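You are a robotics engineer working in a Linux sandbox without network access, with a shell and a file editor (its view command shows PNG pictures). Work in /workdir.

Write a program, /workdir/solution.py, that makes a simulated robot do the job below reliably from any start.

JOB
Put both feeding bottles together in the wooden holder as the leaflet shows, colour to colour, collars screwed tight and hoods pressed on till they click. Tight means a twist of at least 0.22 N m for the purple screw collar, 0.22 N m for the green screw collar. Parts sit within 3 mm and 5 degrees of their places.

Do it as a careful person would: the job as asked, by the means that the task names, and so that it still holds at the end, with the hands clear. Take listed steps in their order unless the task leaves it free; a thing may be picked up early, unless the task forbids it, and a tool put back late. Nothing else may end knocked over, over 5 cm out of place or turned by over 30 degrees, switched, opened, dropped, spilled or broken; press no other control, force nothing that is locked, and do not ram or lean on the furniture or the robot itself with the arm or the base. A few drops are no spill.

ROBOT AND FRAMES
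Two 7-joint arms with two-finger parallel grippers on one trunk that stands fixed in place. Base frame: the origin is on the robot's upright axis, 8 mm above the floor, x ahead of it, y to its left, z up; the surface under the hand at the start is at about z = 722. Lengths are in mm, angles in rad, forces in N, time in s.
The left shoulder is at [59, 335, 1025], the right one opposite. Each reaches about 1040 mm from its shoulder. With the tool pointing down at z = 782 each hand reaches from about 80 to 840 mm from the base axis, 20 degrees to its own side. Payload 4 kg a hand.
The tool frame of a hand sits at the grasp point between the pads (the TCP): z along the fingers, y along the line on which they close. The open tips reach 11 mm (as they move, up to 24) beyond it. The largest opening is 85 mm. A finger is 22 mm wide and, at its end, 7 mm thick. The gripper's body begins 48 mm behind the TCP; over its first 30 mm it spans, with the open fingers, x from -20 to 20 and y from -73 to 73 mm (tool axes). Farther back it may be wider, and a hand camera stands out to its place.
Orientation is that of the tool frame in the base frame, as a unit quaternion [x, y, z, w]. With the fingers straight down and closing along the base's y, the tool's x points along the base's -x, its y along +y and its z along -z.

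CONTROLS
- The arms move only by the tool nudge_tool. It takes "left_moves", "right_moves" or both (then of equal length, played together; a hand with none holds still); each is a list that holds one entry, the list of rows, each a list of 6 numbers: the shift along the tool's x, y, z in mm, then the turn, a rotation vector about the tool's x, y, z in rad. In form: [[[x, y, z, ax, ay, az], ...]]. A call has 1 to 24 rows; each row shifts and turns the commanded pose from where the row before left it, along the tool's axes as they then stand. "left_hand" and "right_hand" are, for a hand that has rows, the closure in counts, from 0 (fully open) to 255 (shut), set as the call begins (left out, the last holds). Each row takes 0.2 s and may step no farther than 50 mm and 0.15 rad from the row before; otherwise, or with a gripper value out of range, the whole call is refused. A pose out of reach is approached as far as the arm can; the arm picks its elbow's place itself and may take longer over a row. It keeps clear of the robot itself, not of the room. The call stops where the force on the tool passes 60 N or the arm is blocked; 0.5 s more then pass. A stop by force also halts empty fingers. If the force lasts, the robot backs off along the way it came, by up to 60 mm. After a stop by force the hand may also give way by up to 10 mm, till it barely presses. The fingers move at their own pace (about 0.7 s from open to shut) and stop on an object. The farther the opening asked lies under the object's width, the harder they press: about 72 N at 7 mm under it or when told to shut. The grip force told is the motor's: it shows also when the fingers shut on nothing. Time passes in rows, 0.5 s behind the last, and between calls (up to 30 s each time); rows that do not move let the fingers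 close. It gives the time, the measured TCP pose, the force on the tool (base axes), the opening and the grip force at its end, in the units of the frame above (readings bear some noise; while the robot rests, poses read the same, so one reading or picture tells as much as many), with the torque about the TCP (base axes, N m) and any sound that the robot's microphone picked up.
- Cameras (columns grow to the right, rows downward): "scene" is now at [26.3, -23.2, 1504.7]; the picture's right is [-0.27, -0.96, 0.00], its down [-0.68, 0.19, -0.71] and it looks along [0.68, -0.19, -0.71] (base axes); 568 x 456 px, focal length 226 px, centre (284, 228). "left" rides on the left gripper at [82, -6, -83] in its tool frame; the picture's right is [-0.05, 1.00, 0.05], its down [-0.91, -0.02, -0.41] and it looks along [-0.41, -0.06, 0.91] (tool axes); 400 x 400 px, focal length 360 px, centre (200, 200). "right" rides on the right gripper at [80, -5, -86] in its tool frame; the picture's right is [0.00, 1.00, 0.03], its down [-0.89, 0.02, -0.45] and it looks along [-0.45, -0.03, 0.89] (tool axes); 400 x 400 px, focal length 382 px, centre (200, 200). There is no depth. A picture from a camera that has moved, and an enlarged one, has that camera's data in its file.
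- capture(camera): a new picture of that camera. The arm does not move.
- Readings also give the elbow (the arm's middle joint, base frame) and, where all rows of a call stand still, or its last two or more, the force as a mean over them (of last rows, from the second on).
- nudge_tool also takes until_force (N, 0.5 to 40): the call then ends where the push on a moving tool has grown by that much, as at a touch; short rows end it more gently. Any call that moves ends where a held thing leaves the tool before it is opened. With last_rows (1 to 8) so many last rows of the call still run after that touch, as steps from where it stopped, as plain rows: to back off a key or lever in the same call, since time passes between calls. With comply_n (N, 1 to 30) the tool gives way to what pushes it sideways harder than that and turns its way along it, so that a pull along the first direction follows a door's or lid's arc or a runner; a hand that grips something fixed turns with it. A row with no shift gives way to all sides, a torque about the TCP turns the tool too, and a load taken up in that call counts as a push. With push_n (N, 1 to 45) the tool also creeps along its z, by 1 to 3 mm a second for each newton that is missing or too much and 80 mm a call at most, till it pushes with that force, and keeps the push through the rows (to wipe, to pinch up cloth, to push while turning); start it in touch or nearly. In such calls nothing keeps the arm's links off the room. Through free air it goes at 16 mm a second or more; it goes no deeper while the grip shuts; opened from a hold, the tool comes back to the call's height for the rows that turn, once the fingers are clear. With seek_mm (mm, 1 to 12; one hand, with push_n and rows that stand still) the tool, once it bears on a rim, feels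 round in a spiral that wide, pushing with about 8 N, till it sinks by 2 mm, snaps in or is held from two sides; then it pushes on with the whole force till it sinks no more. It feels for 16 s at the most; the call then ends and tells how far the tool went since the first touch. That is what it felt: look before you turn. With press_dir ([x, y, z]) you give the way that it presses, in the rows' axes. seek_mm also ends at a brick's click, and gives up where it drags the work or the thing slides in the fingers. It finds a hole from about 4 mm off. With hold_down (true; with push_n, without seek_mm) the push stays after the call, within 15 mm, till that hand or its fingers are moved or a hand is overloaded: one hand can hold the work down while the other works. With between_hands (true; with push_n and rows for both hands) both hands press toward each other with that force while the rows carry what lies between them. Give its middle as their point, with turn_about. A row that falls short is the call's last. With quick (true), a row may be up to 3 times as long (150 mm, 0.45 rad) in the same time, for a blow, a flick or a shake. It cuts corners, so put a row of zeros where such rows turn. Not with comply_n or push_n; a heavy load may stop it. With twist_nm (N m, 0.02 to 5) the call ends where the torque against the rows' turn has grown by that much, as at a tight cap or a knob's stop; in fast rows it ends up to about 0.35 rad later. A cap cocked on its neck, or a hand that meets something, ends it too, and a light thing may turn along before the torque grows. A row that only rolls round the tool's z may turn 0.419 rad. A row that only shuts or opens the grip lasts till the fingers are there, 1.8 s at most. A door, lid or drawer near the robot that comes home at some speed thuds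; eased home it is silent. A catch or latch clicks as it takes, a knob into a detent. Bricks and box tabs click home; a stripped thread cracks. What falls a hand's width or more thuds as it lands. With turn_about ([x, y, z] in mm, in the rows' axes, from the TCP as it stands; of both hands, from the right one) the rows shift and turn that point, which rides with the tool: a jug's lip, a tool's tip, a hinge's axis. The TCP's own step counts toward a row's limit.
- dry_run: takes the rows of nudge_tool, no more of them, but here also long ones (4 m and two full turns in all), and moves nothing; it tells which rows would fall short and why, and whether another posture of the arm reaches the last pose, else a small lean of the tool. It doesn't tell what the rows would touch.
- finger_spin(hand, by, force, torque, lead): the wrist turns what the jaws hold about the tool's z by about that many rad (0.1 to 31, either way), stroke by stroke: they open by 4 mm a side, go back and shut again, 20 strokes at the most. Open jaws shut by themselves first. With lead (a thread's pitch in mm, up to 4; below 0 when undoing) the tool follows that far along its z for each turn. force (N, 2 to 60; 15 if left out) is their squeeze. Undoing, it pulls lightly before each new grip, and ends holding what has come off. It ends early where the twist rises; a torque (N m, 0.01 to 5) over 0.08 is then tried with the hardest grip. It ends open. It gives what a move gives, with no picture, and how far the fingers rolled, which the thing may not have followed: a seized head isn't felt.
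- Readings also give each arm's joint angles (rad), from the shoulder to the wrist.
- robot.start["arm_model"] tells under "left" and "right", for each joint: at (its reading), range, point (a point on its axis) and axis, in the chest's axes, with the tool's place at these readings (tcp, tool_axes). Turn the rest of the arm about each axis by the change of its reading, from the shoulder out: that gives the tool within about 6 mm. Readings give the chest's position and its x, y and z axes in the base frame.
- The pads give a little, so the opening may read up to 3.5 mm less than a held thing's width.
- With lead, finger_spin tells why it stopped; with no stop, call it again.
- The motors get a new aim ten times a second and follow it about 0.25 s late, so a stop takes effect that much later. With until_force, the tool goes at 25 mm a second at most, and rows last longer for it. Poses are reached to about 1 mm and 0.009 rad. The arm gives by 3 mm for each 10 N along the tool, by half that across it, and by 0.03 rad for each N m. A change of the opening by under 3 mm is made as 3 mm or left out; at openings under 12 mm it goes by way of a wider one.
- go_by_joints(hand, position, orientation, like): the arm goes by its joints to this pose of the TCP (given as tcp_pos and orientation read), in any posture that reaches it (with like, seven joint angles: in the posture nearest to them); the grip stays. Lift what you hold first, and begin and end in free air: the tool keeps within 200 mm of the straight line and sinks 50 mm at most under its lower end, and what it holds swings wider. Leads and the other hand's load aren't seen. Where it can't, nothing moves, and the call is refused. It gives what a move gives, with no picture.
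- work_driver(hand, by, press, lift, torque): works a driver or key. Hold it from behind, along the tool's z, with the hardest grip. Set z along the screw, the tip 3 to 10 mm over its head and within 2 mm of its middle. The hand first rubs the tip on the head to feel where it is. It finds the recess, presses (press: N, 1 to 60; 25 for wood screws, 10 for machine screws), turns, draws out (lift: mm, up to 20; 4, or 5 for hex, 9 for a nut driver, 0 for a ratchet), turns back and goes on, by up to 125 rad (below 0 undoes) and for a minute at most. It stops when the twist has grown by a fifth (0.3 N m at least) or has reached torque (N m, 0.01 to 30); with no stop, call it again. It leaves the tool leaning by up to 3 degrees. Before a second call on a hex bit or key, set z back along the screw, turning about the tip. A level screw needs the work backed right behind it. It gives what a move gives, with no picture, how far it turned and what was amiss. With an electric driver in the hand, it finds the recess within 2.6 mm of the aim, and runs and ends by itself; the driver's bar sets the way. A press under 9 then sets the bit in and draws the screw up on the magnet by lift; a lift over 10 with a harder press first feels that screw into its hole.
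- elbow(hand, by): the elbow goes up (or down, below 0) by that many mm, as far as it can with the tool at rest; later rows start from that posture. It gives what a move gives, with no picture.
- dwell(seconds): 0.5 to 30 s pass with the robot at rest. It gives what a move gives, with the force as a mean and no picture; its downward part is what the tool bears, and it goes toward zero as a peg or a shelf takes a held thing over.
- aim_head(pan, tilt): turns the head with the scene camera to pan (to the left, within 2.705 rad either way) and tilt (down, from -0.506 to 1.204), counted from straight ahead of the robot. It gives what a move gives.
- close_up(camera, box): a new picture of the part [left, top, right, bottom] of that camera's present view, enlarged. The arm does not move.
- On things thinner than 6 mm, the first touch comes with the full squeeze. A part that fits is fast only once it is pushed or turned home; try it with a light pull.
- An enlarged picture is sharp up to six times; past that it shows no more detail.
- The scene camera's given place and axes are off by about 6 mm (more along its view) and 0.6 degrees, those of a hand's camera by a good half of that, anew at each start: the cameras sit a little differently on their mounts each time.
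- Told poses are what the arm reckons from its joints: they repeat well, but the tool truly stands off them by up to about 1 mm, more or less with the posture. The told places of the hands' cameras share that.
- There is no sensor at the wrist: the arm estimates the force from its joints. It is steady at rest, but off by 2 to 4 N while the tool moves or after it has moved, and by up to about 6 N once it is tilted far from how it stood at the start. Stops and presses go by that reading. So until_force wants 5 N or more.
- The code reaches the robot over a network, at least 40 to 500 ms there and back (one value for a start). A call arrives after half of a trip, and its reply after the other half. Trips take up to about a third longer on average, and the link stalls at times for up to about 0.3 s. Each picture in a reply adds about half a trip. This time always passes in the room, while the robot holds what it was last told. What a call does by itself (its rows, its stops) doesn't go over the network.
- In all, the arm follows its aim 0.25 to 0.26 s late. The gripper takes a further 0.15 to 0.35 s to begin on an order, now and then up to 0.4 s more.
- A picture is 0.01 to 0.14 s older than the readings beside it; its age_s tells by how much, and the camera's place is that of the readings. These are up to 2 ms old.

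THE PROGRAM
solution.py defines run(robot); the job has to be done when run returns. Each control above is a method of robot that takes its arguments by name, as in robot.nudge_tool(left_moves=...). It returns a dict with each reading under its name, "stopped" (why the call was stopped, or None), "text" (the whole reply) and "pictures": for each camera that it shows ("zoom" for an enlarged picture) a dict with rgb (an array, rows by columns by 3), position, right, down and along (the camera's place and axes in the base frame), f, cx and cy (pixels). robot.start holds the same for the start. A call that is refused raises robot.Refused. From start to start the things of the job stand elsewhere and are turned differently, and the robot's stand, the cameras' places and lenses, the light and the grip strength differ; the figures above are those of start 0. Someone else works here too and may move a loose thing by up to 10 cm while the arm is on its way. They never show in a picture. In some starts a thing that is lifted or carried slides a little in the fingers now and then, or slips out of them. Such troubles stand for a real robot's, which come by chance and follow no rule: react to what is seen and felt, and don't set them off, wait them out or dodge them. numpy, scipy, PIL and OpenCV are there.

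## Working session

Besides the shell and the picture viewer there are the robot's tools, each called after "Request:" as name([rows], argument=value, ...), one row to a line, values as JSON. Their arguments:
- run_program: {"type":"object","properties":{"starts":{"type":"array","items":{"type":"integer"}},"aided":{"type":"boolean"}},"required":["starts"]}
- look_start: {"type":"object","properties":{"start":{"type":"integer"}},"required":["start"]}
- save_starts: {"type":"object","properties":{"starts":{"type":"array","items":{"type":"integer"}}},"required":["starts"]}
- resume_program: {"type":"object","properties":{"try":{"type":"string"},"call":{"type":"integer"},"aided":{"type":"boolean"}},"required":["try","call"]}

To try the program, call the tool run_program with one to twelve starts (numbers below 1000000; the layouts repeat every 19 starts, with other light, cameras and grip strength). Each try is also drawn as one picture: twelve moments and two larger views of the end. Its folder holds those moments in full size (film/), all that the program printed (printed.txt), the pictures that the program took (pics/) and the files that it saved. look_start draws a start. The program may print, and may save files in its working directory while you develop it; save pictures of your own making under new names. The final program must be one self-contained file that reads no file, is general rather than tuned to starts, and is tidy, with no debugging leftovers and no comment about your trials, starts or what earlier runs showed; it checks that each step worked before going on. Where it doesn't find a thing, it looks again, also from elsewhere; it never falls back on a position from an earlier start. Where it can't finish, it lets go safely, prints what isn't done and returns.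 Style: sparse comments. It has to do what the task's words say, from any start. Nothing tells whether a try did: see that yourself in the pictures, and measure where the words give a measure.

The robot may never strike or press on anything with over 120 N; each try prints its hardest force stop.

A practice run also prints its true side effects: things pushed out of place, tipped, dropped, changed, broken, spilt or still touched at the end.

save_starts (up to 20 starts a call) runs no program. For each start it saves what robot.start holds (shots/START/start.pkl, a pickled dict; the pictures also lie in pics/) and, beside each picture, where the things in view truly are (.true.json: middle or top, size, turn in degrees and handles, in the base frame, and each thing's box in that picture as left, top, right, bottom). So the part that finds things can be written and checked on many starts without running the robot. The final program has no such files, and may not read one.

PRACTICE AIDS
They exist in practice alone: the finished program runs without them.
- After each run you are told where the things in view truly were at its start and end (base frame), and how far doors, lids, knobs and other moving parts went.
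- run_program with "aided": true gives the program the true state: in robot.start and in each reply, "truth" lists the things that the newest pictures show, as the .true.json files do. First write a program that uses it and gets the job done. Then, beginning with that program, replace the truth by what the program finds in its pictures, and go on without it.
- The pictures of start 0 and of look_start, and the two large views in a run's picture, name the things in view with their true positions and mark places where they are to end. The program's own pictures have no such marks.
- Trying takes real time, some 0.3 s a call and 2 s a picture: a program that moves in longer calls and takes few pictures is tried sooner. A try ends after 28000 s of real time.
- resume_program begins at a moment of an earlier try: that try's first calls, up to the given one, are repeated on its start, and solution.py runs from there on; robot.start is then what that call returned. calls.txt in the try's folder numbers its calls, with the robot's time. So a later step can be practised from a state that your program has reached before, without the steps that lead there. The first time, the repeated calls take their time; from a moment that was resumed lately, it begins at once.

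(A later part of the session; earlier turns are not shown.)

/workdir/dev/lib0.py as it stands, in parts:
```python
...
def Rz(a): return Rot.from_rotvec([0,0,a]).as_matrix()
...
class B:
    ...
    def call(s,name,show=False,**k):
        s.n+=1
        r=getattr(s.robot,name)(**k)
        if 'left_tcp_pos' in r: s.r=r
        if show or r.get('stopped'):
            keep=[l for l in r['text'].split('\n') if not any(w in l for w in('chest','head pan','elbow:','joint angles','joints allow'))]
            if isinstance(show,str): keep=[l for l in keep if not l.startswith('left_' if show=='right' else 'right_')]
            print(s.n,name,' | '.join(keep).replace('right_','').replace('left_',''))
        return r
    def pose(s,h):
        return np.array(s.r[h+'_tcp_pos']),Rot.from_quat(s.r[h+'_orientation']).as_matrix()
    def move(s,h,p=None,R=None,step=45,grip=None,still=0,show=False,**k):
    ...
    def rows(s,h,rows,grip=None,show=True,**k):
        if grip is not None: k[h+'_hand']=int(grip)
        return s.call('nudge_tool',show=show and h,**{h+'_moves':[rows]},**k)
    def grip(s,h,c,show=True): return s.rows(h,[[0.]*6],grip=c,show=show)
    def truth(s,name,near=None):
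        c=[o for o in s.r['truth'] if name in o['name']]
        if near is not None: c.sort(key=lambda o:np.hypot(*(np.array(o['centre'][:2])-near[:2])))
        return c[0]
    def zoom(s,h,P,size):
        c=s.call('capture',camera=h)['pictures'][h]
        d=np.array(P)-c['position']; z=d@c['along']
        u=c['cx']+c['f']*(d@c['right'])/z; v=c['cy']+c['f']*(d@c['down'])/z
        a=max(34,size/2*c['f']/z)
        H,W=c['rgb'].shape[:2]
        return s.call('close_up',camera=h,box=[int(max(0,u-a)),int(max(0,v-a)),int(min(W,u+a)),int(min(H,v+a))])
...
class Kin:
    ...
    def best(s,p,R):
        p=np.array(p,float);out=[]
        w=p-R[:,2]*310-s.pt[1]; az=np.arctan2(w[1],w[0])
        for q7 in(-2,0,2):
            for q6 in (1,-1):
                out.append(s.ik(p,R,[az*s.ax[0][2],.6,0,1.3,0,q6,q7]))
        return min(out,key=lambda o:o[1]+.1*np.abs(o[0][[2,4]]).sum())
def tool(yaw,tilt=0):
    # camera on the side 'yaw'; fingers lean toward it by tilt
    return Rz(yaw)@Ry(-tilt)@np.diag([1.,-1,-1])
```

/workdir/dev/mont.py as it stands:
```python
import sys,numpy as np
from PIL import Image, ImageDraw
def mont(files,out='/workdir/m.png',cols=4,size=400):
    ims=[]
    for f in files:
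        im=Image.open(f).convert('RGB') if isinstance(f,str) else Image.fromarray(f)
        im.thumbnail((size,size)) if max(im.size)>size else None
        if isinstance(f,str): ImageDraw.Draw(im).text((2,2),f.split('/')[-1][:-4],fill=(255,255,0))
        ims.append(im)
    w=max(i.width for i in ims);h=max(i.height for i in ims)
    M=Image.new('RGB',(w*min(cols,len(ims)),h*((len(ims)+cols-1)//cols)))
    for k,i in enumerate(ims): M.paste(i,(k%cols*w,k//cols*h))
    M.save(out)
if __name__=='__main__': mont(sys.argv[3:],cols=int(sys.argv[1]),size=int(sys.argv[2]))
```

Request:
run_program(starts=[0], aided=true)

```text
start 0: the program ran to its end; ended at 174 s after 101 calls; force stops 0; side effects: none; picture: runs/005_start0/film.png
truly, at the start (base frame, mm): bottle holder middle [661.0, -291.0, 740.0], turned -108.0 degrees; purple feeding bottle middle [708.0, -120.0, 781.0], turned -160.0 degrees; vent insert middle [692.0, -547.0, 732.0], turned -44.0 degrees; vent tube middle [711.0, 200.0, 776.0], turned -41.0 degrees; latex teat middle [582.0, -2.0, 745.0], turned -78.0 degrees; green feeding bottle middle [604.0, 222.0, 781.0], turned -10.0 degrees; vent insert middle [531.0, -200.0, 732.0], turned 100.0 degrees; vent tube middle [703.0, 153.0, 776.0], turned 67.0 degrees; latex teat middle [690.0, -6.0, 745.0], turned -16.0 degrees; purple screw collar middle [535.0, 230.0, 732.0], turned -81.0 degrees; purple bottle hood middle [526.0, -506.0, 748.0], turned 28.0 degrees; green screw collar middle [581.0, 115.0, 732.0], turned 89.0 degrees; green bottle hood middle [493.0, 96.0, 748.0], turned -167.0 degrees; tube stand middle [707.0, 177.0, 740.0], turned -99.0 degrees
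truly, at the end (base frame, mm): bottle holder middle [661.0, -291.0, 740.0], turned -108.0 degrees; purple feeding bottle middle [708.0, -120.0, 781.0], turned -160.0 degrees; vent insert middle [692.0, -547.0, 732.0], turned -44.0 degrees; vent tube middle [710.0, 198.0, 776.0], turned -41.0 degrees; latex teat middle [582.0, -2.0, 745.0], turned -76.0 degrees; green feeding bottle middle [608.0, 229.0, 781.0], turned -13.0 degrees; vent insert middle [532.0, -201.0, 732.0], turned 99.0 degrees; vent tube middle [623.0, 272.0, 728.0], turned 42.0 degrees; latex teat middle [690.0, -6.0, 745.0], turned -16.0 degrees; purple screw collar middle [535.0, 230.0, 732.0], turned -81.0 degrees; purple bottle hood middle [526.0, -507.0, 748.0], turned 27.0 degrees; green screw collar middle [581.0, 115.0, 732.0], turned 89.0 degrees; green bottle hood middle [493.0, 96.0, 748.0], turned -167.0 degrees; tube stand middle [706.0, 174.0, 740.0], turned -99.0 degrees; round vase middle [1053.0, 352.0, 825.0], turned -62.0 degrees
at the shoulder); short by 8.0 mm and 0.14 rad) | stops so far: 3
75 nudge_tool clock: 132.2 | tcp_pos: [620.8, 1.2, 966.4] | orientation: [-0.103, 0.995, -0.001, 0.005] | contact_force: [0.1, 0.5, -0.1] | mean force: [0.08, 0.45, -0.12] | ft_torque: [-0.12, -0.26, 0.07] | grip_width: 32.0 | grip_force: 0.1 | stops so far: 3
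bottle pic 79 [ 684.4 -149.7 1045.5] [0.426, 1.038, 1.234, 0.291, -1.091, 1.986, 0.033]
bottle pic 82 [ 683.6 -150.2 1045.3] [0.44, 1.038, 1.281, 0.321, -1.126, 1.986, -1.518]
86 nudge_tool clock: 149.4 | tcp_pos: [708.5, -120.3, 863.2] | orientation: [0.989, 0.15, 0.001, 0.0] | contact_force: [0.2, 0.5, -0.2] | ft_torque: [-0.24, 0.21, 0.08] | grip_width: 32.0 | grip_force: 0.2 | stops so far: 3 | stopped in row 1 (right hand): the force on the tool changed by as much as was asked; the commanded pose now lies on the row's line, as far along as the tool got
87 nudge_tool clock: 150.8 | tcp_pos: [707.5, -120.0, 863.4] | orientation: [0.989, 0.15, 0.001, 0.0] | contact_force: [0.7, 0.3, -0.8] | mean force: [0.6, 0.38, -0.56] | ft_torque: [-0.2, 0.21, 0.07] | grip_width: 55.9 | grip_force: 0.1 | stops so far: 3
90 nudge_tool clock: 158.3 | tcp_pos: [699.4, 154.4, 845.5] | orientation: [0.944, 0.239, 0.217, -0.067] | contact_force: [-1.1, 0.4, 0.6] | ft_torque: [-0.1, -0.09, -0.04] | grip_width: 34.1 | grip_force: 0.0 | stops so far: 4 | stopped in row 3 (left hand): the arm was blocked (hand on the other arm); the commanded pose is now the measured one
91 nudge_tool clock: 160.2 | tcp_pos: [700.5, 156.4, 846.7] | orientation: [0.941, 0.24, 0.228, -0.066] | contact_force: [-0.8, 0.5, 2.7] | mean force: [-1.02, 0.48, 2.44] | ft_torque: [-0.11, -0.17, -0.14] | grip_width: 14.3 | grip_force: 32.2 | stops so far: 4
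tube pic 95 [ 683.9 -150.3 1026. ] [0.852, 0.628, 0.948, 1.393, -0.654, 0.899, 0.316]
99 nudge_tool clock: 170.9 | tcp_pos: [701.9, 154.1, 874.2] | orientation: [0.935, 0.241, 0.251, -0.065] | contact_force: [-1.5, 0.9, 1.4] | ft_torque: [-0.17, -0.3, 0.13] | grip_width: 14.3 | grip_force: 31.9 | stops so far: 4 | stopped in row 1 (right hand): the force on the tool changed by as much as was asked; the commanded pose now lies on the row's line, as far along as the tool got
100 nudge_tool clock: 172.8 | tcp_pos: [701.8, 155.4, 874.0] | orientation: [0.935, 0.241, 0.252, -0.066] | contact_force: [-0.6, 1.6, 0.8] | mean force: [-0.69, 1.18, -0.03] | ft_torque: [-0.26, -0.04, 0.13] | grip_width: 34.1 | grip_force: 0.0 | stops so far: 4
```

```bash
cd /workdir; head -42 runs/005_start0/printed.txt | sed -E 's/orientation: [^|]*\| //; s/ft_torque: [^|]*\| //; s/mean force: [^|]*\| //' | cut -c1-330; python3 dev/mont.py 4 400 runs/005_start0/pics/*zoom.png; ls runs/005_start0/pics/*png | xargs -n1 basename | tr '\n' ' '
```

```text
[-0.    0.35 -0.    1.58 -0.    1.21  0.  ] [-0.009, 0.354, -0.005, 1.571, -0.002, 1.218, 0.005] [ 0.1 -0.6  0.6] 7.8
[-0.    0.32 -0.    1.46  0.    1.36  0.  ] [-0.005, 0.323, -0.009, 1.454, 0.007, 1.367, 0.0] [ 0.2 -0.3  0. ] 16.0
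[ 0.02  0.84  0.    2.08  0.99 -1.44 -1.76] [0.035, 0.836, 0.017, 2.079, 0.984, -1.454, -1.763] [0.2 0.2 0.4] 24.9
[633.  174.7 996.4] [ 0.1524 -0.9861 -0.0661]
[ 683.292 -150.713  974.587]
pic 6 (array([ 683.7, -150.1,  914.9]), array([[ 0.98783119,  0.15552076, -0.00168184],
       [ 0.15551276, -0.98782519, -0.00414359],
       [-0.00230577,  0.00383162, -0.99999   ]]))
pic 8 (array([ 683.1, -151. ,  914.3]), array([[ 0.1480175 , -0.98896984,  0.00542866],
       [-0.98898183, -0.14800151,  0.00323882],
       [-0.00239964, -0.00584825, -0.99998002]]))
10 nudge_tool clock: 34.9 | tcp_pos: [530.5, -200.2, 750.9] | contact_force: [0.9, 1.3, -0.7] | grip_width: 40.0 | grip_force: 0.1
11 nudge_tool clock: 36.3 | tcp_pos: [530.2, -200.4, 751.3] | contact_force: [1.0, 1.3, -0.5] | grip_width: 33.5 | grip_force: 71.6
insert pic 15 [ 683.9 -150.8  993.5] [0.262, 0.929, -0.058, 0.56, 0.045, 1.655, -0.141]
insert pic 18 [ 683.1 -151.1  993.2] [0.328, 0.92, 0.192, 0.579, -0.154, 1.651, -1.644]
22 nudge_tool clock: 49.8 | tcp_pos: [531.0, -200.0, 751.3] | contact_force: [-0.1, -0.1, 2.3] | grip_width: 33.5 | grip_force: 71.1
23 nudge_tool clock: 51.0 | tcp_pos: [530.8, -199.9, 750.1] | contact_force: [0.2, 0.5, 0.4] | grip_width: 40.3 | grip_force: 0.0
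26 nudge_tool clock: 57.4 | tcp_pos: [581.9, -1.9, 752.2] | contact_force: [0.8, 0.9, 0.7] | grip_width: 45.2 | grip_force: 0.6
27 nudge_tool clock: 59.7 | tcp_pos: [581.4, -2.0, 751.7] | contact_force: [0.5, 1.1, -0.4] | grip_width: 21.3 | grip_force: 28.6
teat pic 31 [ 683.3 -150.6  981.1] [0.241, 0.927, -0.124, 0.611, 0.093, 1.609, -0.159]
teat pic 34 [ 682.8 -150.4  981.1] [0.325, 0.915, 0.154, 0.627, -0.113, 1.606, -1.651]
38 nudge_tool clock: 73.6 | tcp_pos: [581.4, -1.9, 752.3] | contact_force: [-0.4, 0.9, 0.1] | grip_width: 22.4 | grip_force: 8.6
39 nudge_tool clock: 75.0 | tcp_pos: [581.6, -1.2, 752.4] | contact_force: [-0.6, 0.7, -0.3] | grip_width: 44.7 | grip_force: 0.1
42 nudge_tool clock: 81.4 | tcp_pos: [526.3, -506.6, 752.2] | contact_force: [0.5, 0.4, -1.1] | grip_width: 64.7 | grip_force: 0.0
43 nudge_tool clock: 83.2 | tcp_pos: [526.2, -506.7, 752.4] | contact_force: [0.5, 0.6, -0.9] | grip_width: 43.9 | grip_force: 25.0
hood pic 47 [ 683.6 -150.5  980.4] [0.243, 0.927, -0.131, 0.613, 0.106, 1.606, -0.168]
hood pic 50 [ 684.3 -150.9  978.1] [0.316, 0.92, 0.136, 0.627, -0.108, 1.6, -1.651]
54 nudge_tool clock: 100.5 | tcp_pos: [525.8, -506.6, 752.3] | contact_force: [-0.6, 0.2, 1.9] | grip_width: 43.9 | grip_force: 25.3
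55 nudge_tool clock: 101.7 | tcp_pos: [525.8, -506.3, 751.4] | contact_force: [0.2, 0.5, -0.3] | grip_width: 65.3 | grip_force: 0.1
57 nudge_tool clock: 108.6 | tcp_pos: [640.6, 115.4, 1003.1] | contact_force: [-1.4, 1.4, -3.2] | grip_width: 85.5 | grip_force: 0.3 | tcp_pos: [616.9, 75.0, 962.1] | orientation: [0.497, 0.867, 0.022, 0.016] | contact_force: [1.1, -1.6, -0.1] | ft_torque: [-0.04, 0.08, -0.02] | grip_width: 65.5 | grip_force: 0.0 | stops so far:
58 nudge_tool clock: 110.0 | tcp_pos: [605.8, 92.9, 855.8] | contact_force: [-0.7, 0.6, -3.7] | grip_width: 64.7 | grip_force: 0.1 | right hand out of reach, approached as far as the arm can: row 4 (row 4: the arm would meet the other arm; short by 34.0 mm and 0.017 rad) | stops so far: 2 | stopped in row 5 (left hand): the arm 
59 nudge_tool clock: 111.3 | tcp_pos: [608.3, 90.4, 858.8] | contact_force: [0.6, 0.2, 0.1] | grip_width: 41.1 | grip_force: 0.0 | stops so far: 2
60 nudge_tool clock: 113.0 | tcp_pos: [640.6, 134.8, 927.3] | contact_force: [0.0, -0.2, -1.9] | grip_width: 85.3 | grip_force: 0.0 | tcp_pos: [575.7, 104.2, 896.4] | orientation: [0.462, 0.885, -0.046, -0.033] | contact_force: [0.4, 0.3, -0.7] | ft_torque: [-0.04, -0.05, -0.01] | grip_width: 41.1 | grip_force: 0.1 | stops so fa
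collar pic 63 [ 684.4 -150.7  992.4] [0.185, 0.944, -0.367, 0.571, 0.295, 1.651, -0.227]
collar pic 66 [ 682.8 -150.7  990. ] [0.253, 0.915, -0.093, 0.604, 0.075, 1.62, -1.726]
70 nudge_tool clock: 126.7 | tcp_pos: [623.0, 0.6, 967.5] | contact_force: [0.1, 0.0, -0.3] | grip_width: 41.1 | grip_force: 0.1 | right hand out of reach, approached as far as the arm can: row 1 (row 1: joint 7 at its end (1 is at the shoulder); short by 25.0 mm and 0.122 rad) | stops so far: 3
71 nudge_tool clock: 127.9 | tcp_pos: [623.1, 0.6, 967.7] | contact_force: [0.1, 0.1, -0.4] | grip_width: 65.3 | grip_force: 0.1 | stops so far: 3
74 nudge_tool clock: 130.8 | tcp_pos: [620.8, 1.3, 966.4] | contact_force: [0.1, 0.4, -0.1] | grip_width: 55.9 | grip_force: 0.2 | right hand out of reach, approached as far as the arm can: row 1 (row 1: joint 7 at its end (1 is at the shoulder); short by 8.0 mm and 0.14 rad) | stops so far: 3
75 nudge_tool clock: 132.2 | tcp_pos: [620.8, 1.2, 966.4] | contact_force: [0.1, 0.5, -0.1] | grip_width: 32.0 | grip_force: 0.1 | stops so far: 3
bottle pic 79 [ 684.4 -149.7 1045.5] [0.426, 1.038, 1.234, 0.291, -1.091, 1.986, 0.033]
bottle pic 82 [ 683.6 -150.2 1045.3] [0.44, 1.038, 1.281, 0.321, -1.126, 1.986, -1.518]
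86 nudge_tool clock: 149.4 | tcp_pos: [708.5, -120.3, 863.2] | contact_force: [0.2, 0.5, -0.2] | grip_width: 32.0 | grip_force: 0.2 | stops so far: 3 | stopped in row 1 (right hand): the force on the tool changed by as much as was asked; the commanded pose now lies on the row's line, as far along as the tool got
000_left.png 000_right.png 000_scene.png 007_left.png 009_left.png 012_left.png 019_left.png 020_zoom.png 023_left.png 024_zoom.png 025_right.png 039_left.png 040_zoom.png 043_left.png 044_zoom.png 045_right.png 060_left.png 061_zoom.png 063_left.png 064_zoom.png 065_right.png 080_left.png 081_zoom.png 083_left.png 084_zoom.png 085_right.png 098_left.png 099_zoom.png 102_left.png 103_zoom.png 104_right.png 117_left.png 118_zoom.png 119_right.png 
```

View /workdir/m.png

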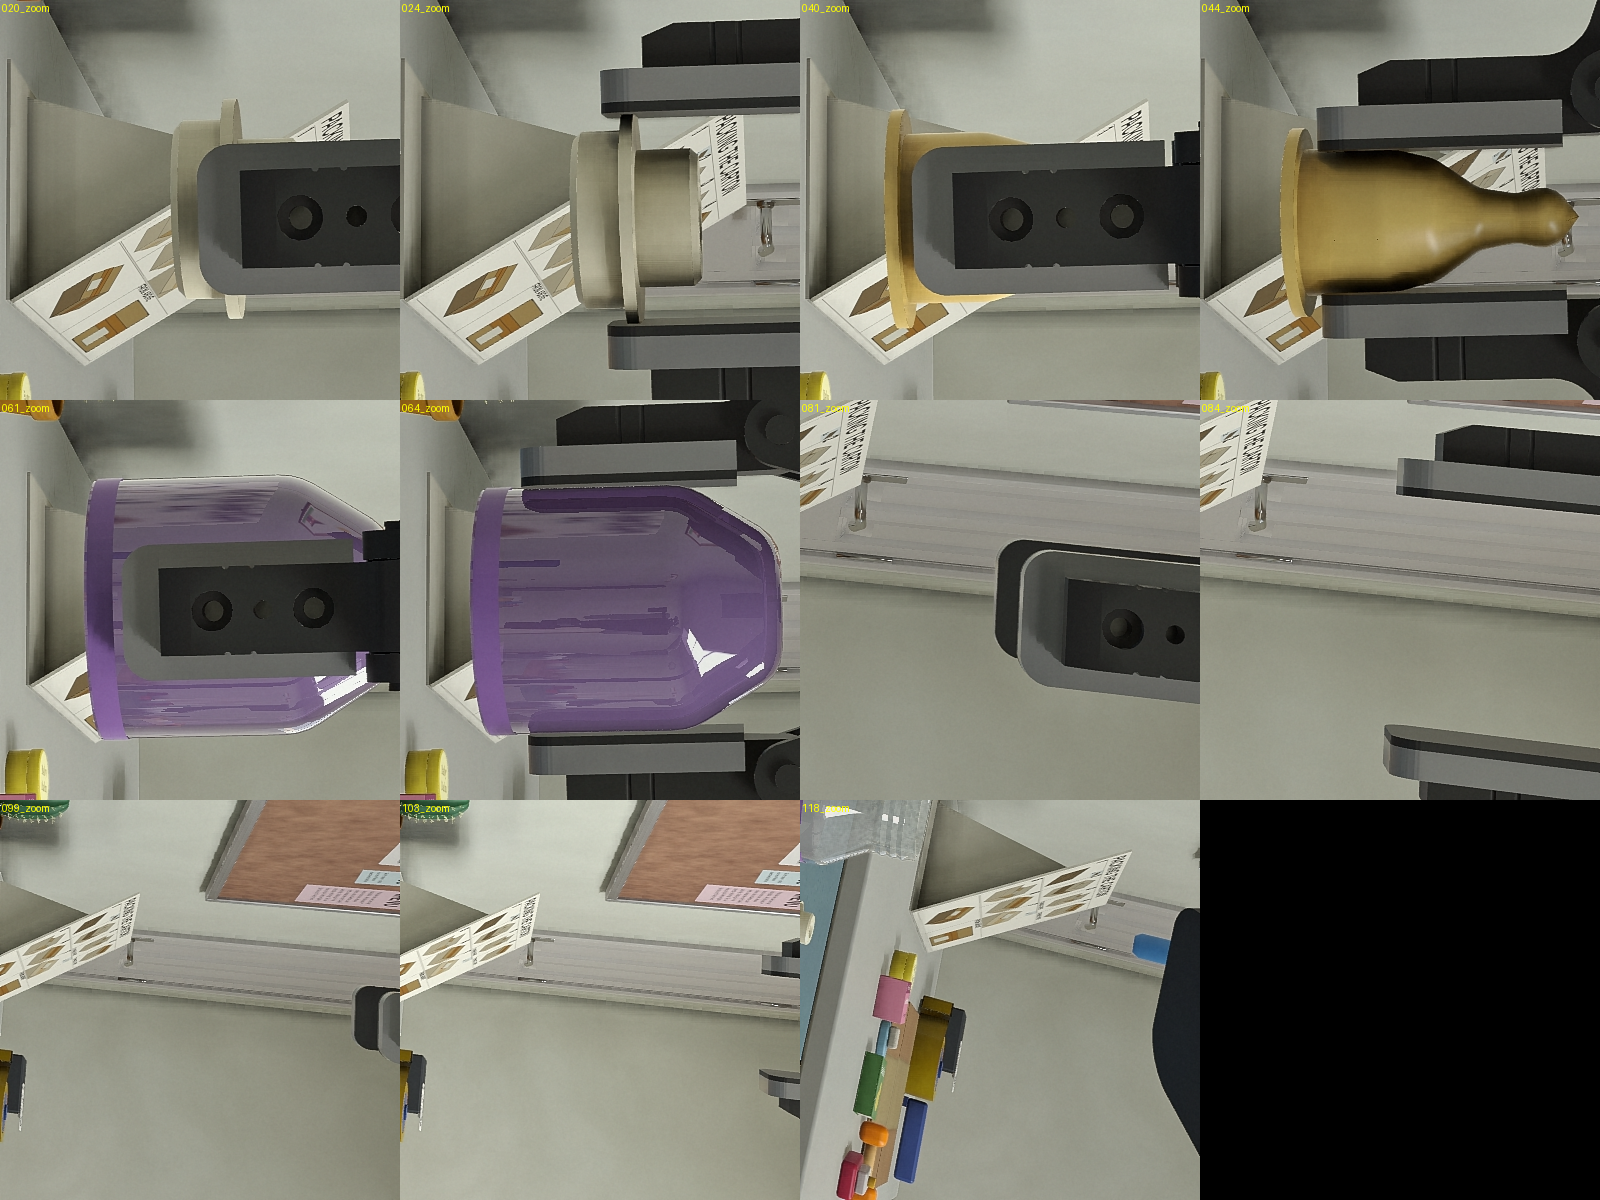

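```bash
cd /workdir; cat >> dev/lib0.py <<'E'
def cnt(w): return int(round(np.clip(np.interp(w,[0,8.8,18.5,35.1,52.5,68.4,85.3],[255,230,200,150,100,50,0]),0,255)))
def gbj(b,h,p,R):
    q,e=Kin(pickle.load(open('/workdir/shots/0/start.pkl','rb')),h).best(p,R)
    r=b.call('go_by_joints',hand=h,position=list(map(float,p)),orientation=Rot.from_matrix(R).as_quat().tolist(),like=q.tolist())
E
sed -i "s/('chest','head pan','elbow:','joint angles','joints allow')/('chest','head pan','elbow:','joint angles','joints allow','mean force','stops so far')/" dev/lib0.py
cat dev/lib0.py > solution.py; cat >> solution.py <<'E'
def run(robot):
    b=B(robot)
    gbj(b,'left',[500,330,1000],tool(0))
    gbj(b,'right',[500,-330,1050],tool(0))
    gbj(b,'right',[580,-100,1000],tool(1.,1.57)@Rz(1.57))
    c=b.call('capture',camera='right')['pictures']['right']; print(c['position'],c['along'])
    P=np.array(c['position'])+360*np.array(c['along']); print(P)
    az=np.arctan2(c['along'][1],c['along'][0])
    h='left'
    b.move(h,P-[0,0,60],tool(az-1.57)); b.call('capture',camera='right'); print('pic',b.n,b.pose(h))
    b.move(h,P-[0,0,60],tool(az)); b.call('capture',camera='right'); print('pic',b.n,b.pose(h))
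    b.grip(h,cnt(35)); b.call('capture',camera='right')
    for name,xy,z,mid,w,size,yaw,tilt in [('collar',(535,230),747,732,45,60,1.,0),('bottle',(604,222),850,781,36,140,.3,0),('tube',(711,200),833,776,14,120,1.4,0),('hood',(493,96),752,748,45,70,0,0)]:
        R=tool(yaw,tilt); g=np.array([*xy,z])
        b.move(h,[*g[:2],980],R,grip=cnt(w+20)); b.move(h,g,R)
        b.grip(h,cnt(w-4))
        b.move(h,[*g[:2],980],R)
        b.move(h,P+[0,0,g[2]-mid],tool(az))
        b.zoom('right',P,size); print(name,'pic',b.n,b.pose(h)[0])
        if name in('bottle','tube'): b.zoom('right',P+[0,0,40],50); b.zoom('right',P-[0,0,40],60)
        else:
            R2=tool(az,-.8); b.move(h,P-R2[:,2]*(g[2]-mid),R2); b.zoom('right',P,size)
        b.move(h,[*g[:2],980],R); b.call('capture',camera='left')
        b.move(h,g+[0,0,40],R); b.move(h,g,R,until_force=8,show=True); b.grip(h,cnt(w+20),False); b.move(h,[*g[:2],960],R)
E
```

```text
(no output)
```

Request:
run_program(starts=[0], aided=true)

```text
start 0: the program ran to its end; ended at 118 s after 76 calls; force stops 0; side effects: none; picture: runs/006_start0/film.png
truly, at the start (base frame, mm): bottle holder middle [661.0, -291.0, 740.0], turned -108.0 degrees; purple feeding bottle middle [708.0, -120.0, 781.0], turned -160.0 degrees; vent insert middle [692.0, -547.0, 732.0], turned -44.0 degrees; vent tube middle [711.0, 200.0, 776.0], turned -41.0 degrees; latex teat middle [582.0, -2.0, 745.0], turned -78.0 degrees; green feeding bottle middle [604.0, 222.0, 781.0], turned -10.0 degrees; vent insert middle [531.0, -200.0, 732.0], turned 100.0 degrees; vent tube middle [703.0, 153.0, 776.0], turned 67.0 degrees; latex teat middle [690.0, -6.0, 745.0], turned -16.0 degrees; purple screw collar middle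 [535.0, 230.0, 732.0], turned -81.0 degrees; purple bottle hood middle [526.0, -506.0, 748.0], turned 28.0 degrees; green screw collar middle [581.0, 115.0, 732.0], turned 89.0 degrees; green bottle hood middle [493.0, 96.0, 748.0], turned -167.0 degrees; tube stand middle [707.0, 177.0, 740.0], turned -99.0 degrees
truly, at the end (base frame, mm): bottle holder middle [661.0, -291.0, 740.0], turned -108.0 degrees; purple feeding bottle middle [708.0, -120.0, 781.0], turned -160.0 degrees; vent tube middle [710.0, 201.0, 776.0], turned -41.0 degrees; latex teat middle [582.0, -2.0, 745.0], turned -78.0 degrees; green feeding bottle middle [671.0, 252.0, 748.0], turned -64.0 degrees; vent insert middle [531.0, -200.0, 732.0], turned 100.0 degrees; vent tube middle [703.0, 153.0, 776.0], turned 67.0 degrees; latex teat middle [690.0, -6.0, 745.0], turned -16.0 degrees; purple screw collar middle [534.0, 229.0, 732.0], turned -80.0 degrees; purple bottle hood middle [526.0, -506.0, 748.0], turned 28.0 degrees; green screw collar middle [581.0, 115.0, 732.0], turned 89.0 degrees; green bottle hood middle [495.0, 96.0, 748.0], turned -166.0 degrees; tube stand middle [707.0, 177.0, 740.0], turned -99.0 degrees; leaflet middle [957.0, -227.0, 855.0], turned -77.0 degrees
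[ 599.8 -213.8 1007.3] [0.1058 0.9941 0.0225]
[ 637.888  144.076 1015.4  ]
pic 6 (array([638. , 144.8, 956.9]), array([[ 0.99416538, -0.10779661,  0.00388442],
       [-0.10778862, -0.99417137, -0.00221196],
       [ 0.00410022,  0.00178036, -0.99999001]]))
pic 8 (array([637.5, 143.7, 955.2]), array([[ 0.10305369,  0.99466709, -0.00416203],
       [ 0.99467508, -0.10304769,  0.00163044],
       [ 0.00119286, -0.00430789, -0.99999001]]))
9 nudge_tool clock: 33.3 | tcp_pos: [636.9, 142.5, 954.4] | orientation: [0.743, 0.669, -0.001, -0.002] | contact_force: [0.6, 0.2, 1.0] | ft_torque: [-0.23, 0.12, -0.15] | grip_width: 34.8 | grip_force: 0.0
13 nudge_tool clock: 38.8 | tcp_pos: [534.6, 231.1, 747.1] | orientation: [0.878, 0.479, -0.001, -0.002] | contact_force: [-0.8, 0.8, 0.9] | ft_torque: [-0.48, -0.17, -0.2] | grip_width: 43.9 | grip_force: 27.2
collar pic 17 [ 638.9  143.5 1030.6]
24 nudge_tool clock: 50.8 | tcp_pos: [534.3, 229.7, 747.3] | orientation: [0.878, 0.48, 0.001, 0.002] | contact_force: [-0.6, -0.9, 2.9] | ft_torque: [-0.04, -0.08, -0.03] | grip_width: 43.9 | grip_force: 26.7
29 nudge_tool clock: 59.6 | tcp_pos: [604.0, 221.2, 849.6] | orientation: [0.989, 0.15, 0.0, 0.001] | contact_force: [-0.3, -0.5, 0.9] | ft_torque: [-0.11, -0.1, -0.24] | grip_width: 32.5 | grip_force: 0.0
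bottle pic 33 [ 637.3  143.2 1083.5]
41 nudge_tool clock: 70.2 | tcp_pos: [603.6, 223.4, 849.5] | orientation: [0.989, 0.149, 0.002, 0.001] | contact_force: [0.0, -0.8, 0.9] | ft_torque: [-0.16, 0.07, -0.2] | grip_width: 32.5 | grip_force: 0.2
46 nudge_tool clock: 79.3 | tcp_pos: [711.2, 199.4, 832.2] | orientation: [0.764, 0.645, -0.001, 0.001] | contact_force: [-0.1, -0.3, -0.6] | ft_torque: [-0.2, -0.07, -0.11] | grip_width: 14.3 | grip_force: 32.9
tube pic 50 [ 638.   144.5 1072.2]
58 nudge_tool clock: 89.5 | tcp_pos: [710.3, 199.4, 833.2] | orientation: [0.763, 0.647, 0.004, 0.0] | contact_force: [-0.2, -1.5, 0.0] | ft_torque: [-0.02, -0.08, 0.01] | grip_width: 14.3 | grip_force: 33.2
63 nudge_tool clock: 98.4 | tcp_pos: [492.1, 95.1, 752.3] | orientation: [1.0, 0.003, -0.002, 0.003] | contact_force: [-0.5, -0.9, 0.2] | ft_torque: [-0.06, -0.04, 0.01] | grip_width: 43.2 | grip_force: 19.2
hood pic 67 [ 638.2  143.7 1018.5]
74 nudge_tool clock: 115.0 | tcp_pos: [493.1, 96.3, 752.2] | orientation: [1.0, -0.001, -0.001, 0.0] | contact_force: [-0.3, -1.0, 3.2] | ft_torque: [-0.05, 0.02, -0.02] | grip_width: 43.2 | grip_force: 19.1
```

```bash
cd /workdir; ls runs/006_start0/pics/*png | xargs -n1 basename | tr '\n' ' '; cd runs/006_start0/pics; z=($(ls *zoom.png)); r=($(ls *right.png)); l=($(ls *left.png)); python3 /workdir/dev/mont.py 4 400 ${r[2]} ${r[3]} ${r[4]} ${z[0]} ${z[1]} ${z[5]} ${z[6]} ${z[7]} ${z[9]} ${l[1]} ${l[3]} ${l[4]}
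```

```text
000_left.png 000_right.png 000_scene.png 007_right.png 009_right.png 012_right.png 014_right.png 022_right.png 023_zoom.png 025_right.png 026_zoom.png 028_left.png 041_right.png 042_zoom.png 043_right.png 044_zoom.png 045_right.png 046_zoom.png 049_left.png 061_right.png 062_zoom.png 063_right.png 064_zoom.png 065_right.png 066_zoom.png 069_left.png 082_right.png 083_zoom.png 085_right.png 086_zoom.png 088_left.png 
```

View /workdir/m.png

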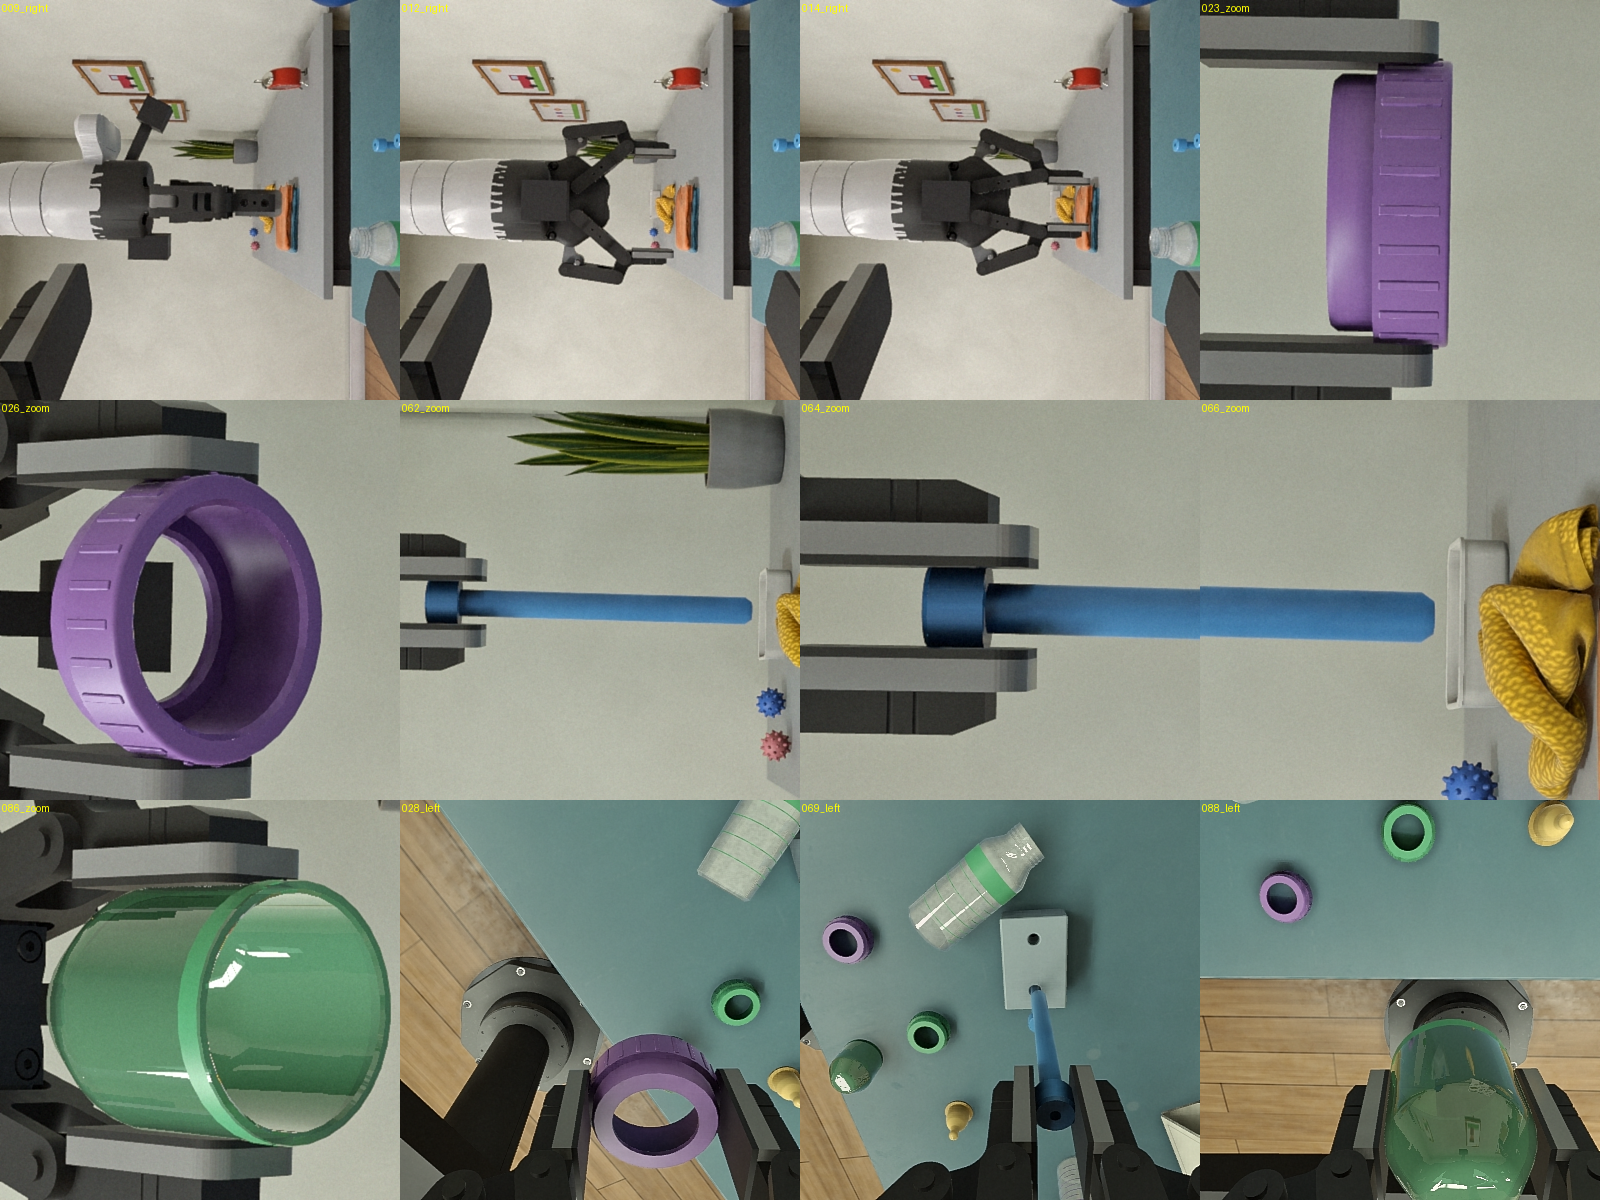

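```bash
cd /workdir; cat dev/lib0.py > solution.py; cat >> solution.py <<'E'
def run(robot):
    b=B(robot)
    gbj(b,'left',[400,600,1050],tool(0.5))
    gbj(b,'right',[500,-330,1050],tool(0))
    h='right'; H=np.array([676.1,-244.5])
    top=722.3+6+117.3
    for name,xy,z0,gz,zt,w,sq,yaw,tilt,depth in [('bottle',(708,-120),722.3,92,728.3,50,4,.3,0,35),('insert',(531,-200),722.5,35,top-8,21.4,4,0,0,12),('tube',(703,153),728,100,top+11-86,14.4,4,.6,.4,92),('teat',(582,-2),722.3,29,top+1.5,25,4,0,0,26),('collar',(581,115),722.3,25,top-12,45,5,.6,0,62)]:
        R=tool(yaw,tilt); g=np.array([*xy,z0+gz]); off=-R[:,2]*[10,10,0]; g+=off
        b.move(h,[*g[:2],980],R,grip=cnt(w+20)); b.move(h,g,R)
        b.grip(h,cnt(w-sq))
        b.move(h,[*g[:2],max(990,zt+gz+depth+20)],R)
        t=np.array([*H,zt+gz])+off
        b.move(h,[*t[:2],max(990,zt+gz+depth+20)],R); b.move(h,t+[0,0,depth+15],R);b.move(h,t+[0,0,depth+10],R)
        b.call('capture',camera=h); print(name,t)
        b.move(h,t-[0,0,4],R,step=10,until_force=8,show=True)
        if name=='collar': break
        b.grip(h,cnt(w+20),False); b.move(h,[*t[:2],930],R)
        b.zoom(h,[*H,top],90)
        print(b.truth(name if name!='bottle' else 'purple feeding',H))
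    b.zoom(h,[*H,top],90)
    print(b.n,[o for o in b.r['truth'] if np.hypot(*(o['centre'][:2]-H))<60])
E
```

```text
(no output)
```

Request:
run_program(starts=[0], aided=true)

```text
start 0: the program crashed; ended at 47 s after 28 calls; force stops 0; side effects: none; picture: runs/007_start0/film.png
truly, at the start (base frame, mm): bottle holder middle [661.0, -291.0, 740.0], turned -108.0 degrees; purple feeding bottle middle [708.0, -120.0, 781.0], turned -160.0 degrees; vent insert middle [692.0, -547.0, 732.0], turned -44.0 degrees; vent tube middle [711.0, 200.0, 776.0], turned -41.0 degrees; latex teat middle [582.0, -2.0, 745.0], turned -78.0 degrees; green feeding bottle middle [604.0, 222.0, 781.0], turned -10.0 degrees; vent insert middle [531.0, -200.0, 732.0], turned 100.0 degrees; vent tube middle [703.0, 153.0, 776.0], turned 67.0 degrees; latex teat middle [690.0, -6.0, 745.0], turned -16.0 degrees; purple screw collar middle [535.0, 230.0, 732.0], turned -81.0 degrees; purple bottle hood middle [526.0, -506.0, 748.0], turned 28.0 degrees; green screw collar middle [581.0, 115.0, 732.0], turned 89.0 degrees; green bottle hood middle [493.0, 96.0, 748.0], turned -167.0 degrees; tube stand middle [707.0, 177.0, 740.0], turned -99.0 degrees
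truly, at the end (base frame, mm): bottle holder middle [661.0, -291.0, 740.0], turned -108.0 degrees; purple feeding bottle middle [676.0, -246.0, 791.0], turned -160.0 degrees; vent insert middle [692.0, -547.0, 732.0], turned -44.0 degrees; vent tube middle [711.0, 200.0, 776.0], turned -41.0 degrees; latex teat middle [582.0, -2.0, 745.0], turned -78.0 degrees; green feeding bottle middle [604.0, 222.0, 781.0], turned -10.0 degrees; vent insert middle [676.0, -245.0, 851.0], turned 101.0 degrees; vent tube middle [703.0, 153.0, 776.0], turned 67.0 degrees; latex teat middle [690.0, -6.0, 745.0], turned -16.0 degrees; purple screw collar middle [535.0, 230.0, 732.0], turned -81.0 degrees; purple bottle hood middle [526.0, -506.0, 748.0], turned 28.0 degrees; green screw collar middle [581.0, 115.0, 732.0], turned 89.0 degrees; green bottle hood middle [493.0, 96.0, 748.0], turned -167.0 degrees; leaflet middle [957.0, -227.0, 855.0], turned -77.0 degrees
5 nudge_tool clock: 21.5 | tcp_pos: [706.9, -119.1, 814.1] | orientation: [0.989, 0.149, -0.001, -0.003] | contact_force: [0.3, 0.6, -0.5] | ft_torque: [-0.43, -0.03, -0.08] | grip_width: 49.9 | grip_force: 34.8
bottle [ 676.1 -244.5  820.3]
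11 nudge_tool clock: 29.1 | tcp_pos: [676.1, -244.4, 844.8] | orientation: [0.989, 0.149, -0.001, 0.001] | contact_force: [0.4, 0.6, -0.9] | ft_torque: [-0.09, -0.01, 0.03] | grip_width: 49.9 | grip_force: 35.2 | stopped in row 4 (right hand): the force on the tool changed by as much as was asked; the commanded pose now lies on the row's line, as far along as the tool got
{'name': 'purple feeding bottle', 'centre': [676.0, -246.0, 791.0], 'size': [50.0, 50.0, 117.0], 'yaw': -160.0, 'tilt': 0, 'foot_top_z': [732.0, 849.0]}
18 nudge_tool clock: 37.1 | tcp_pos: [531.4, -200.1, 757.4] | orientation: [1.0, 0.0, -0.002, -0.001] | contact_force: [0.3, 1.3, 0.0] | ft_torque: [-0.41, 0.02, 0.02] | grip_width: 21.3 | grip_force: 28.6
insert [ 676.1 -244.5  872.6]
24 nudge_tool clock: 44.6 | tcp_pos: [676.5, -244.4, 876.5] | orientation: [1.0, -0.001, 0.0, -0.002] | contact_force: [-0.6, -0.9, -0.4] | ft_torque: [-0.13, -0.03, 0.01] | grip_width: 21.3 | grip_force: 28.1 | stopped in row 3 (right hand): the force on the tool changed by as much as was asked; the commanded pose now lies on the row's line, as far along as the tool got
{'name': 'vent insert', 'centre': [676.0, -245.0, 851.0], 'size': [34.0, 34.0, 19.0], 'yaw': 101.0, 'tilt': 0, 'foot_top_z': [842.0, 861.0]}
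Traceback (most recent call last):
  File "solution.py", line 102, in run
    R=tool(yaw,tilt); g=np.array([*xy,z0+gz]); off=-R[:,2]*[10,10,0]; g+=off
                                                                      ^^^^^^
numpy._core._exceptions._UFuncOutputCastingError: Cannot cast ufunc 'add' output from dtype('float64') to dtype('int64') with casting rule 'same_kind'
```

```bash
cd /workdir; sed -i "s/top=722.3+6+117.3/top=732+117.3/; s/722.3,92,728.3/722.3,92,732/; s/(703,153),728,100/(703,153),728.,100/; s/        b.move(h,t-\[0,0,4\],R,step=10,until_force=8,show=True)/        for k in range(3):\n            b.move(h,t-[0,0,4],R,step=10,until_force=8,show=True)\n            if b.pose(h)[0][2]<t[2]+2: break/" solution.py; sed -i "s/print(s.n,name,' | '.join(keep).replace('right_','').replace('left_',''))/print(s.n,name,' | '.join(keep).replace('right_','').replace('left_','').replace('the force on the tool changed by as much as was asked; the commanded pose now lies on the row',''))/" solution.py dev/lib0.py
```

```text
(no output)
```

Request:
run_program(starts=[0], aided=true)

```text
start 0: the program ran to its end; ended at 107 s after 67 calls; force stops 0; side effects: fb collar0 is still touched; picture: runs/008_start0/film.png
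truly, at the start (base frame, mm): bottle holder middle [661.0, -291.0, 740.0], turned -108.0 degrees; purple feeding bottle middle [708.0, -120.0, 781.0], turned -160.0 degrees; vent insert middle [692.0, -547.0, 732.0], turned -44.0 degrees; vent tube middle [711.0, 200.0, 776.0], turned -41.0 degrees; latex teat middle [582.0, -2.0, 745.0], turned -78.0 degrees; green feeding bottle middle [604.0, 222.0, 781.0], turned -10.0 degrees; vent insert middle [531.0, -200.0, 732.0], turned 100.0 degrees; vent tube middle [703.0, 153.0, 776.0], turned 67.0 degrees; latex teat middle [690.0, -6.0, 745.0], turned -16.0 degrees; purple screw collar middle [535.0, 230.0, 732.0], turned -81.0 degrees; purple bottle hood middle [526.0, -506.0, 748.0], turned 28.0 degrees; green screw collar middle [581.0, 115.0, 732.0], turned 89.0 degrees; green bottle hood middle [493.0, 96.0, 748.0], turned -167.0 degrees; tube stand middle [707.0, 177.0, 740.0], turned -99.0 degrees
truly, at the end (base frame, mm): bottle holder middle [661.0, -291.0, 740.0], turned -108.0 degrees; purple feeding bottle middle [676.0, -245.0, 791.0], turned -160.0 degrees; vent insert middle [692.0, -547.0, 732.0], turned -44.0 degrees; vent tube middle [710.0, 200.0, 776.0], turned -41.0 degrees; latex teat middle [676.0, -245.0, 874.0], turned -77.0 degrees; green feeding bottle middle [604.0, 222.0, 781.0], turned -10.0 degrees; vent tube middle [676.0, -246.0, 823.0], turned 73.0 degrees; latex teat middle [690.0, -6.0, 745.0], turned -16.0 degrees; purple screw collar middle [535.0, 230.0, 732.0], turned -81.0 degrees; purple bottle hood middle [526.0, -506.0, 748.0], turned 28.0 degrees; green screw collar middle [676.0, -245.0, 847.0], turned 89.0 degrees; green bottle hood middle [493.0, 96.0, 748.0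], turned -167.0 degrees; leaflet middle [957.0, -227.0, 855.0], turned -77.0 degrees; tube stand middle [707.0, 176.0, 740.0], turned -99.0 degrees
 grip_width: 14.0 | grip_force: 22.9 | stopped in row 2 (right hand): 's line, as far along as the tool got
39 nudge_tool clock: 70.0 | tcp_pos: [673.0, -245.6, 887.7] | orientation: [0.936, 0.292, 0.188, -0.059] | contact_force: [-0.2, 0.4, 0.4] | ft_torque: [-0.32, -0.09, 0.1] | grip_width: 14.0 | grip_force: 23.1 | stopped in row 2 (right hand): 's line, as far along as the tool got
{'name': 'vent tube', 'centre': [676.0, -245.0, 823.0], 'size': [14.0, 14.0, 96.0], 'yaw': 73.0, 'tilt': 0, 'foot_top_z': [774.0, 871.0]}
46 nudge_tool clock: 77.3 | tcp_pos: [582.2, -2.7, 751.1] | orientation: [1.0, 0.0, 0.0, 0.0] | contact_force: [0.7, 0.3, -1.1] | ft_torque: [-0.08, -0.01, 0.0] | grip_width: 22.4 | grip_force: 8.5
teat [ 676.1 -244.5  879.8]
52 nudge_tool clock: 85.6 | tcp_pos: [676.9, -244.5, 879.4] | orientation: [1.0, -0.001, 0.003, -0.002] | contact_force: [-1.4, -0.7, 4.5] | ft_torque: [-0.09, -0.07, -0.05] | grip_width: 25.5 | grip_force: 37.5
{'name': 'latex teat', 'centre': [676.0, -245.0, 874.0], 'size': [34.0, 34.0, 44.0], 'yaw': -77.0, 'tilt': 0, 'foot_top_z': [851.0, 896.0]}
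59 nudge_tool clock: 95.2 | tcp_pos: [580.3, 115.4, 746.6] | orientation: [0.956, 0.294, -0.001, 0.0] | contact_force: [-0.9, -0.1, -0.2] | ft_torque: [-0.17, -0.04, 0.16] | grip_width: 44.7 | grip_force: 41.7
collar [ 676.1 -244.5  862.3]
65 nudge_tool clock: 107.1 | tcp_pos: [675.6, -244.4, 861.3] | orientation: [0.956, 0.295, -0.001, 0.0] | contact_force: [-0.7, 1.1, 1.0] | ft_torque: [-0.25, -0.11, 0.02] | grip_width: 44.7 | grip_force: 41.5 | stopped in row 8 (right hand): 's line, as far along as the tool got
67 [{'name': 'bottle holder', 'centre': [661.0, -291.0, 740.0], 'size': [183.0, 83.0, 35.0], 'yaw': -108.0, 'tilt': 0, 'foot_top_z': [722.0, 757.0]}, {'name': 'purple feeding bottle', 'centre': [676.0, -245.0, 791.0], 'size': [50.0, 50.0, 117.0], 'yaw': -159.0, 'tilt': 0, 'foot_top_z': [732.0, 849.0]}, {'name': 'latex teat', 'centre': [676.0, -245.0, 873.0], 'size': [34.0, 34.0, 44.0], 'yaw': -77.0, 'tilt': 0, 'foot_top_z': [851.0, 896.0]}, {'name': 'vent insert', 'centre': [676.0, -245.0, 851.0], 'size': [34.0, 34.0, 19.0], 'yaw': 103.0, 'tilt': 0, 'foot_top_z': [842.0, 861.0]}, {'name': 'vent tube', 'centre': [676.0, -246.0, 823.0], 'size': [14.0, 14.0, 96.0], 'yaw': 73.0, 'tilt': 0, 'foot_top_z': [774.0, 871.0]}, {'name': 'green screw collar', 'centre': [676.0, -245.0, 847.0], 'size': [45.0, 45.0, 18.0], 'yaw': 89.0, 'tilt': 0, 'foot_top_z': [837.0, 856.0]}]
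```

```bash
cd /workdir; grep -E '^(11|12|13|2[3-6]|3[6-9]) ' runs/008_start0/printed.txt | sed -E 's/orientation: [^|]*\| //; s/ft_torque: [^|]*\| //; s/mean force: [^|]*\| //' | cut -c1-200; python3 dev/mont.py 5 320 runs/008_start0/pics/*zoom.png
sed -i "s/'mean force','stops so far')/'mean force','stops so far','orientation','clock')/" dev/lib0.py
cat dev/lib0.py > solution.py; cat >> solution.py <<'E'
def run(robot):
    b=B(robot)
    h='right'; H=np.array([676.1,-244.5])
    def tr(): print('    ',[(o['name'][-6:],o['centre'],o['yaw'],o['tilt']) for o in b.r['truth'] if np.hypot(*(o['centre'][:2]-H))<60 and o['name'][-6:] in('holder','bottle','collar')])
    for i in range(6):
        b.rows(h,[[0,0,0,0,0,.1]]*4,twist_nm=.3); tr()
    b.rows(h,[[0,0,0,0,0,0]]*4,push_n=35,hold_down=True); tr()
    b.grip(h,cnt(56)); b.rows(h,[[0,0,0,0,0,-.4]]*9); b.grip(h,255)
    for i in range(6):
        b.rows(h,[[0,0,0,0,0,0]]*4+[[0,0,0,0,0,.1]]*6,twist_nm=.4,push_n=35,hold_down=True); tr()
E
```

```text
11 nudge_tool clock: 29.5 | tcp_pos: [676.5, -245.0, 823.3] | contact_force: [-1.4, 0.9, 3.8] | grip_width: 49.9 | grip_force: 35.2
24 nudge_tool clock: 44.4 | tcp_pos: [675.8, -244.8, 876.2] | contact_force: [-0.3, -1.4, 3.7] | grip_width: 21.3 | grip_force: 26.6
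37 nudge_tool clock: 67.5 | tcp_pos: [673.3, -246.4, 887.8] | contact_force: [-0.5, 0.0, 1.7] | grip_width: 14.0 | grip_force: 22.2 | stopped in row 11 (right hand): 's line, as far along as the tool 
38 nudge_tool clock: 68.8 | tcp_pos: [672.9, -246.1, 887.6] | contact_force: [-0.8, 0.9, 0.5] | grip_width: 14.0 | grip_force: 22.9 | stopped in row 2 (right hand): 's line, as far along as the tool g
39 nudge_tool clock: 70.0 | tcp_pos: [673.0, -245.6, 887.7] | contact_force: [-0.2, 0.4, 0.4] | grip_width: 14.0 | grip_force: 23.1 | stopped in row 2 (right hand): 's line, as far along as the tool g
```

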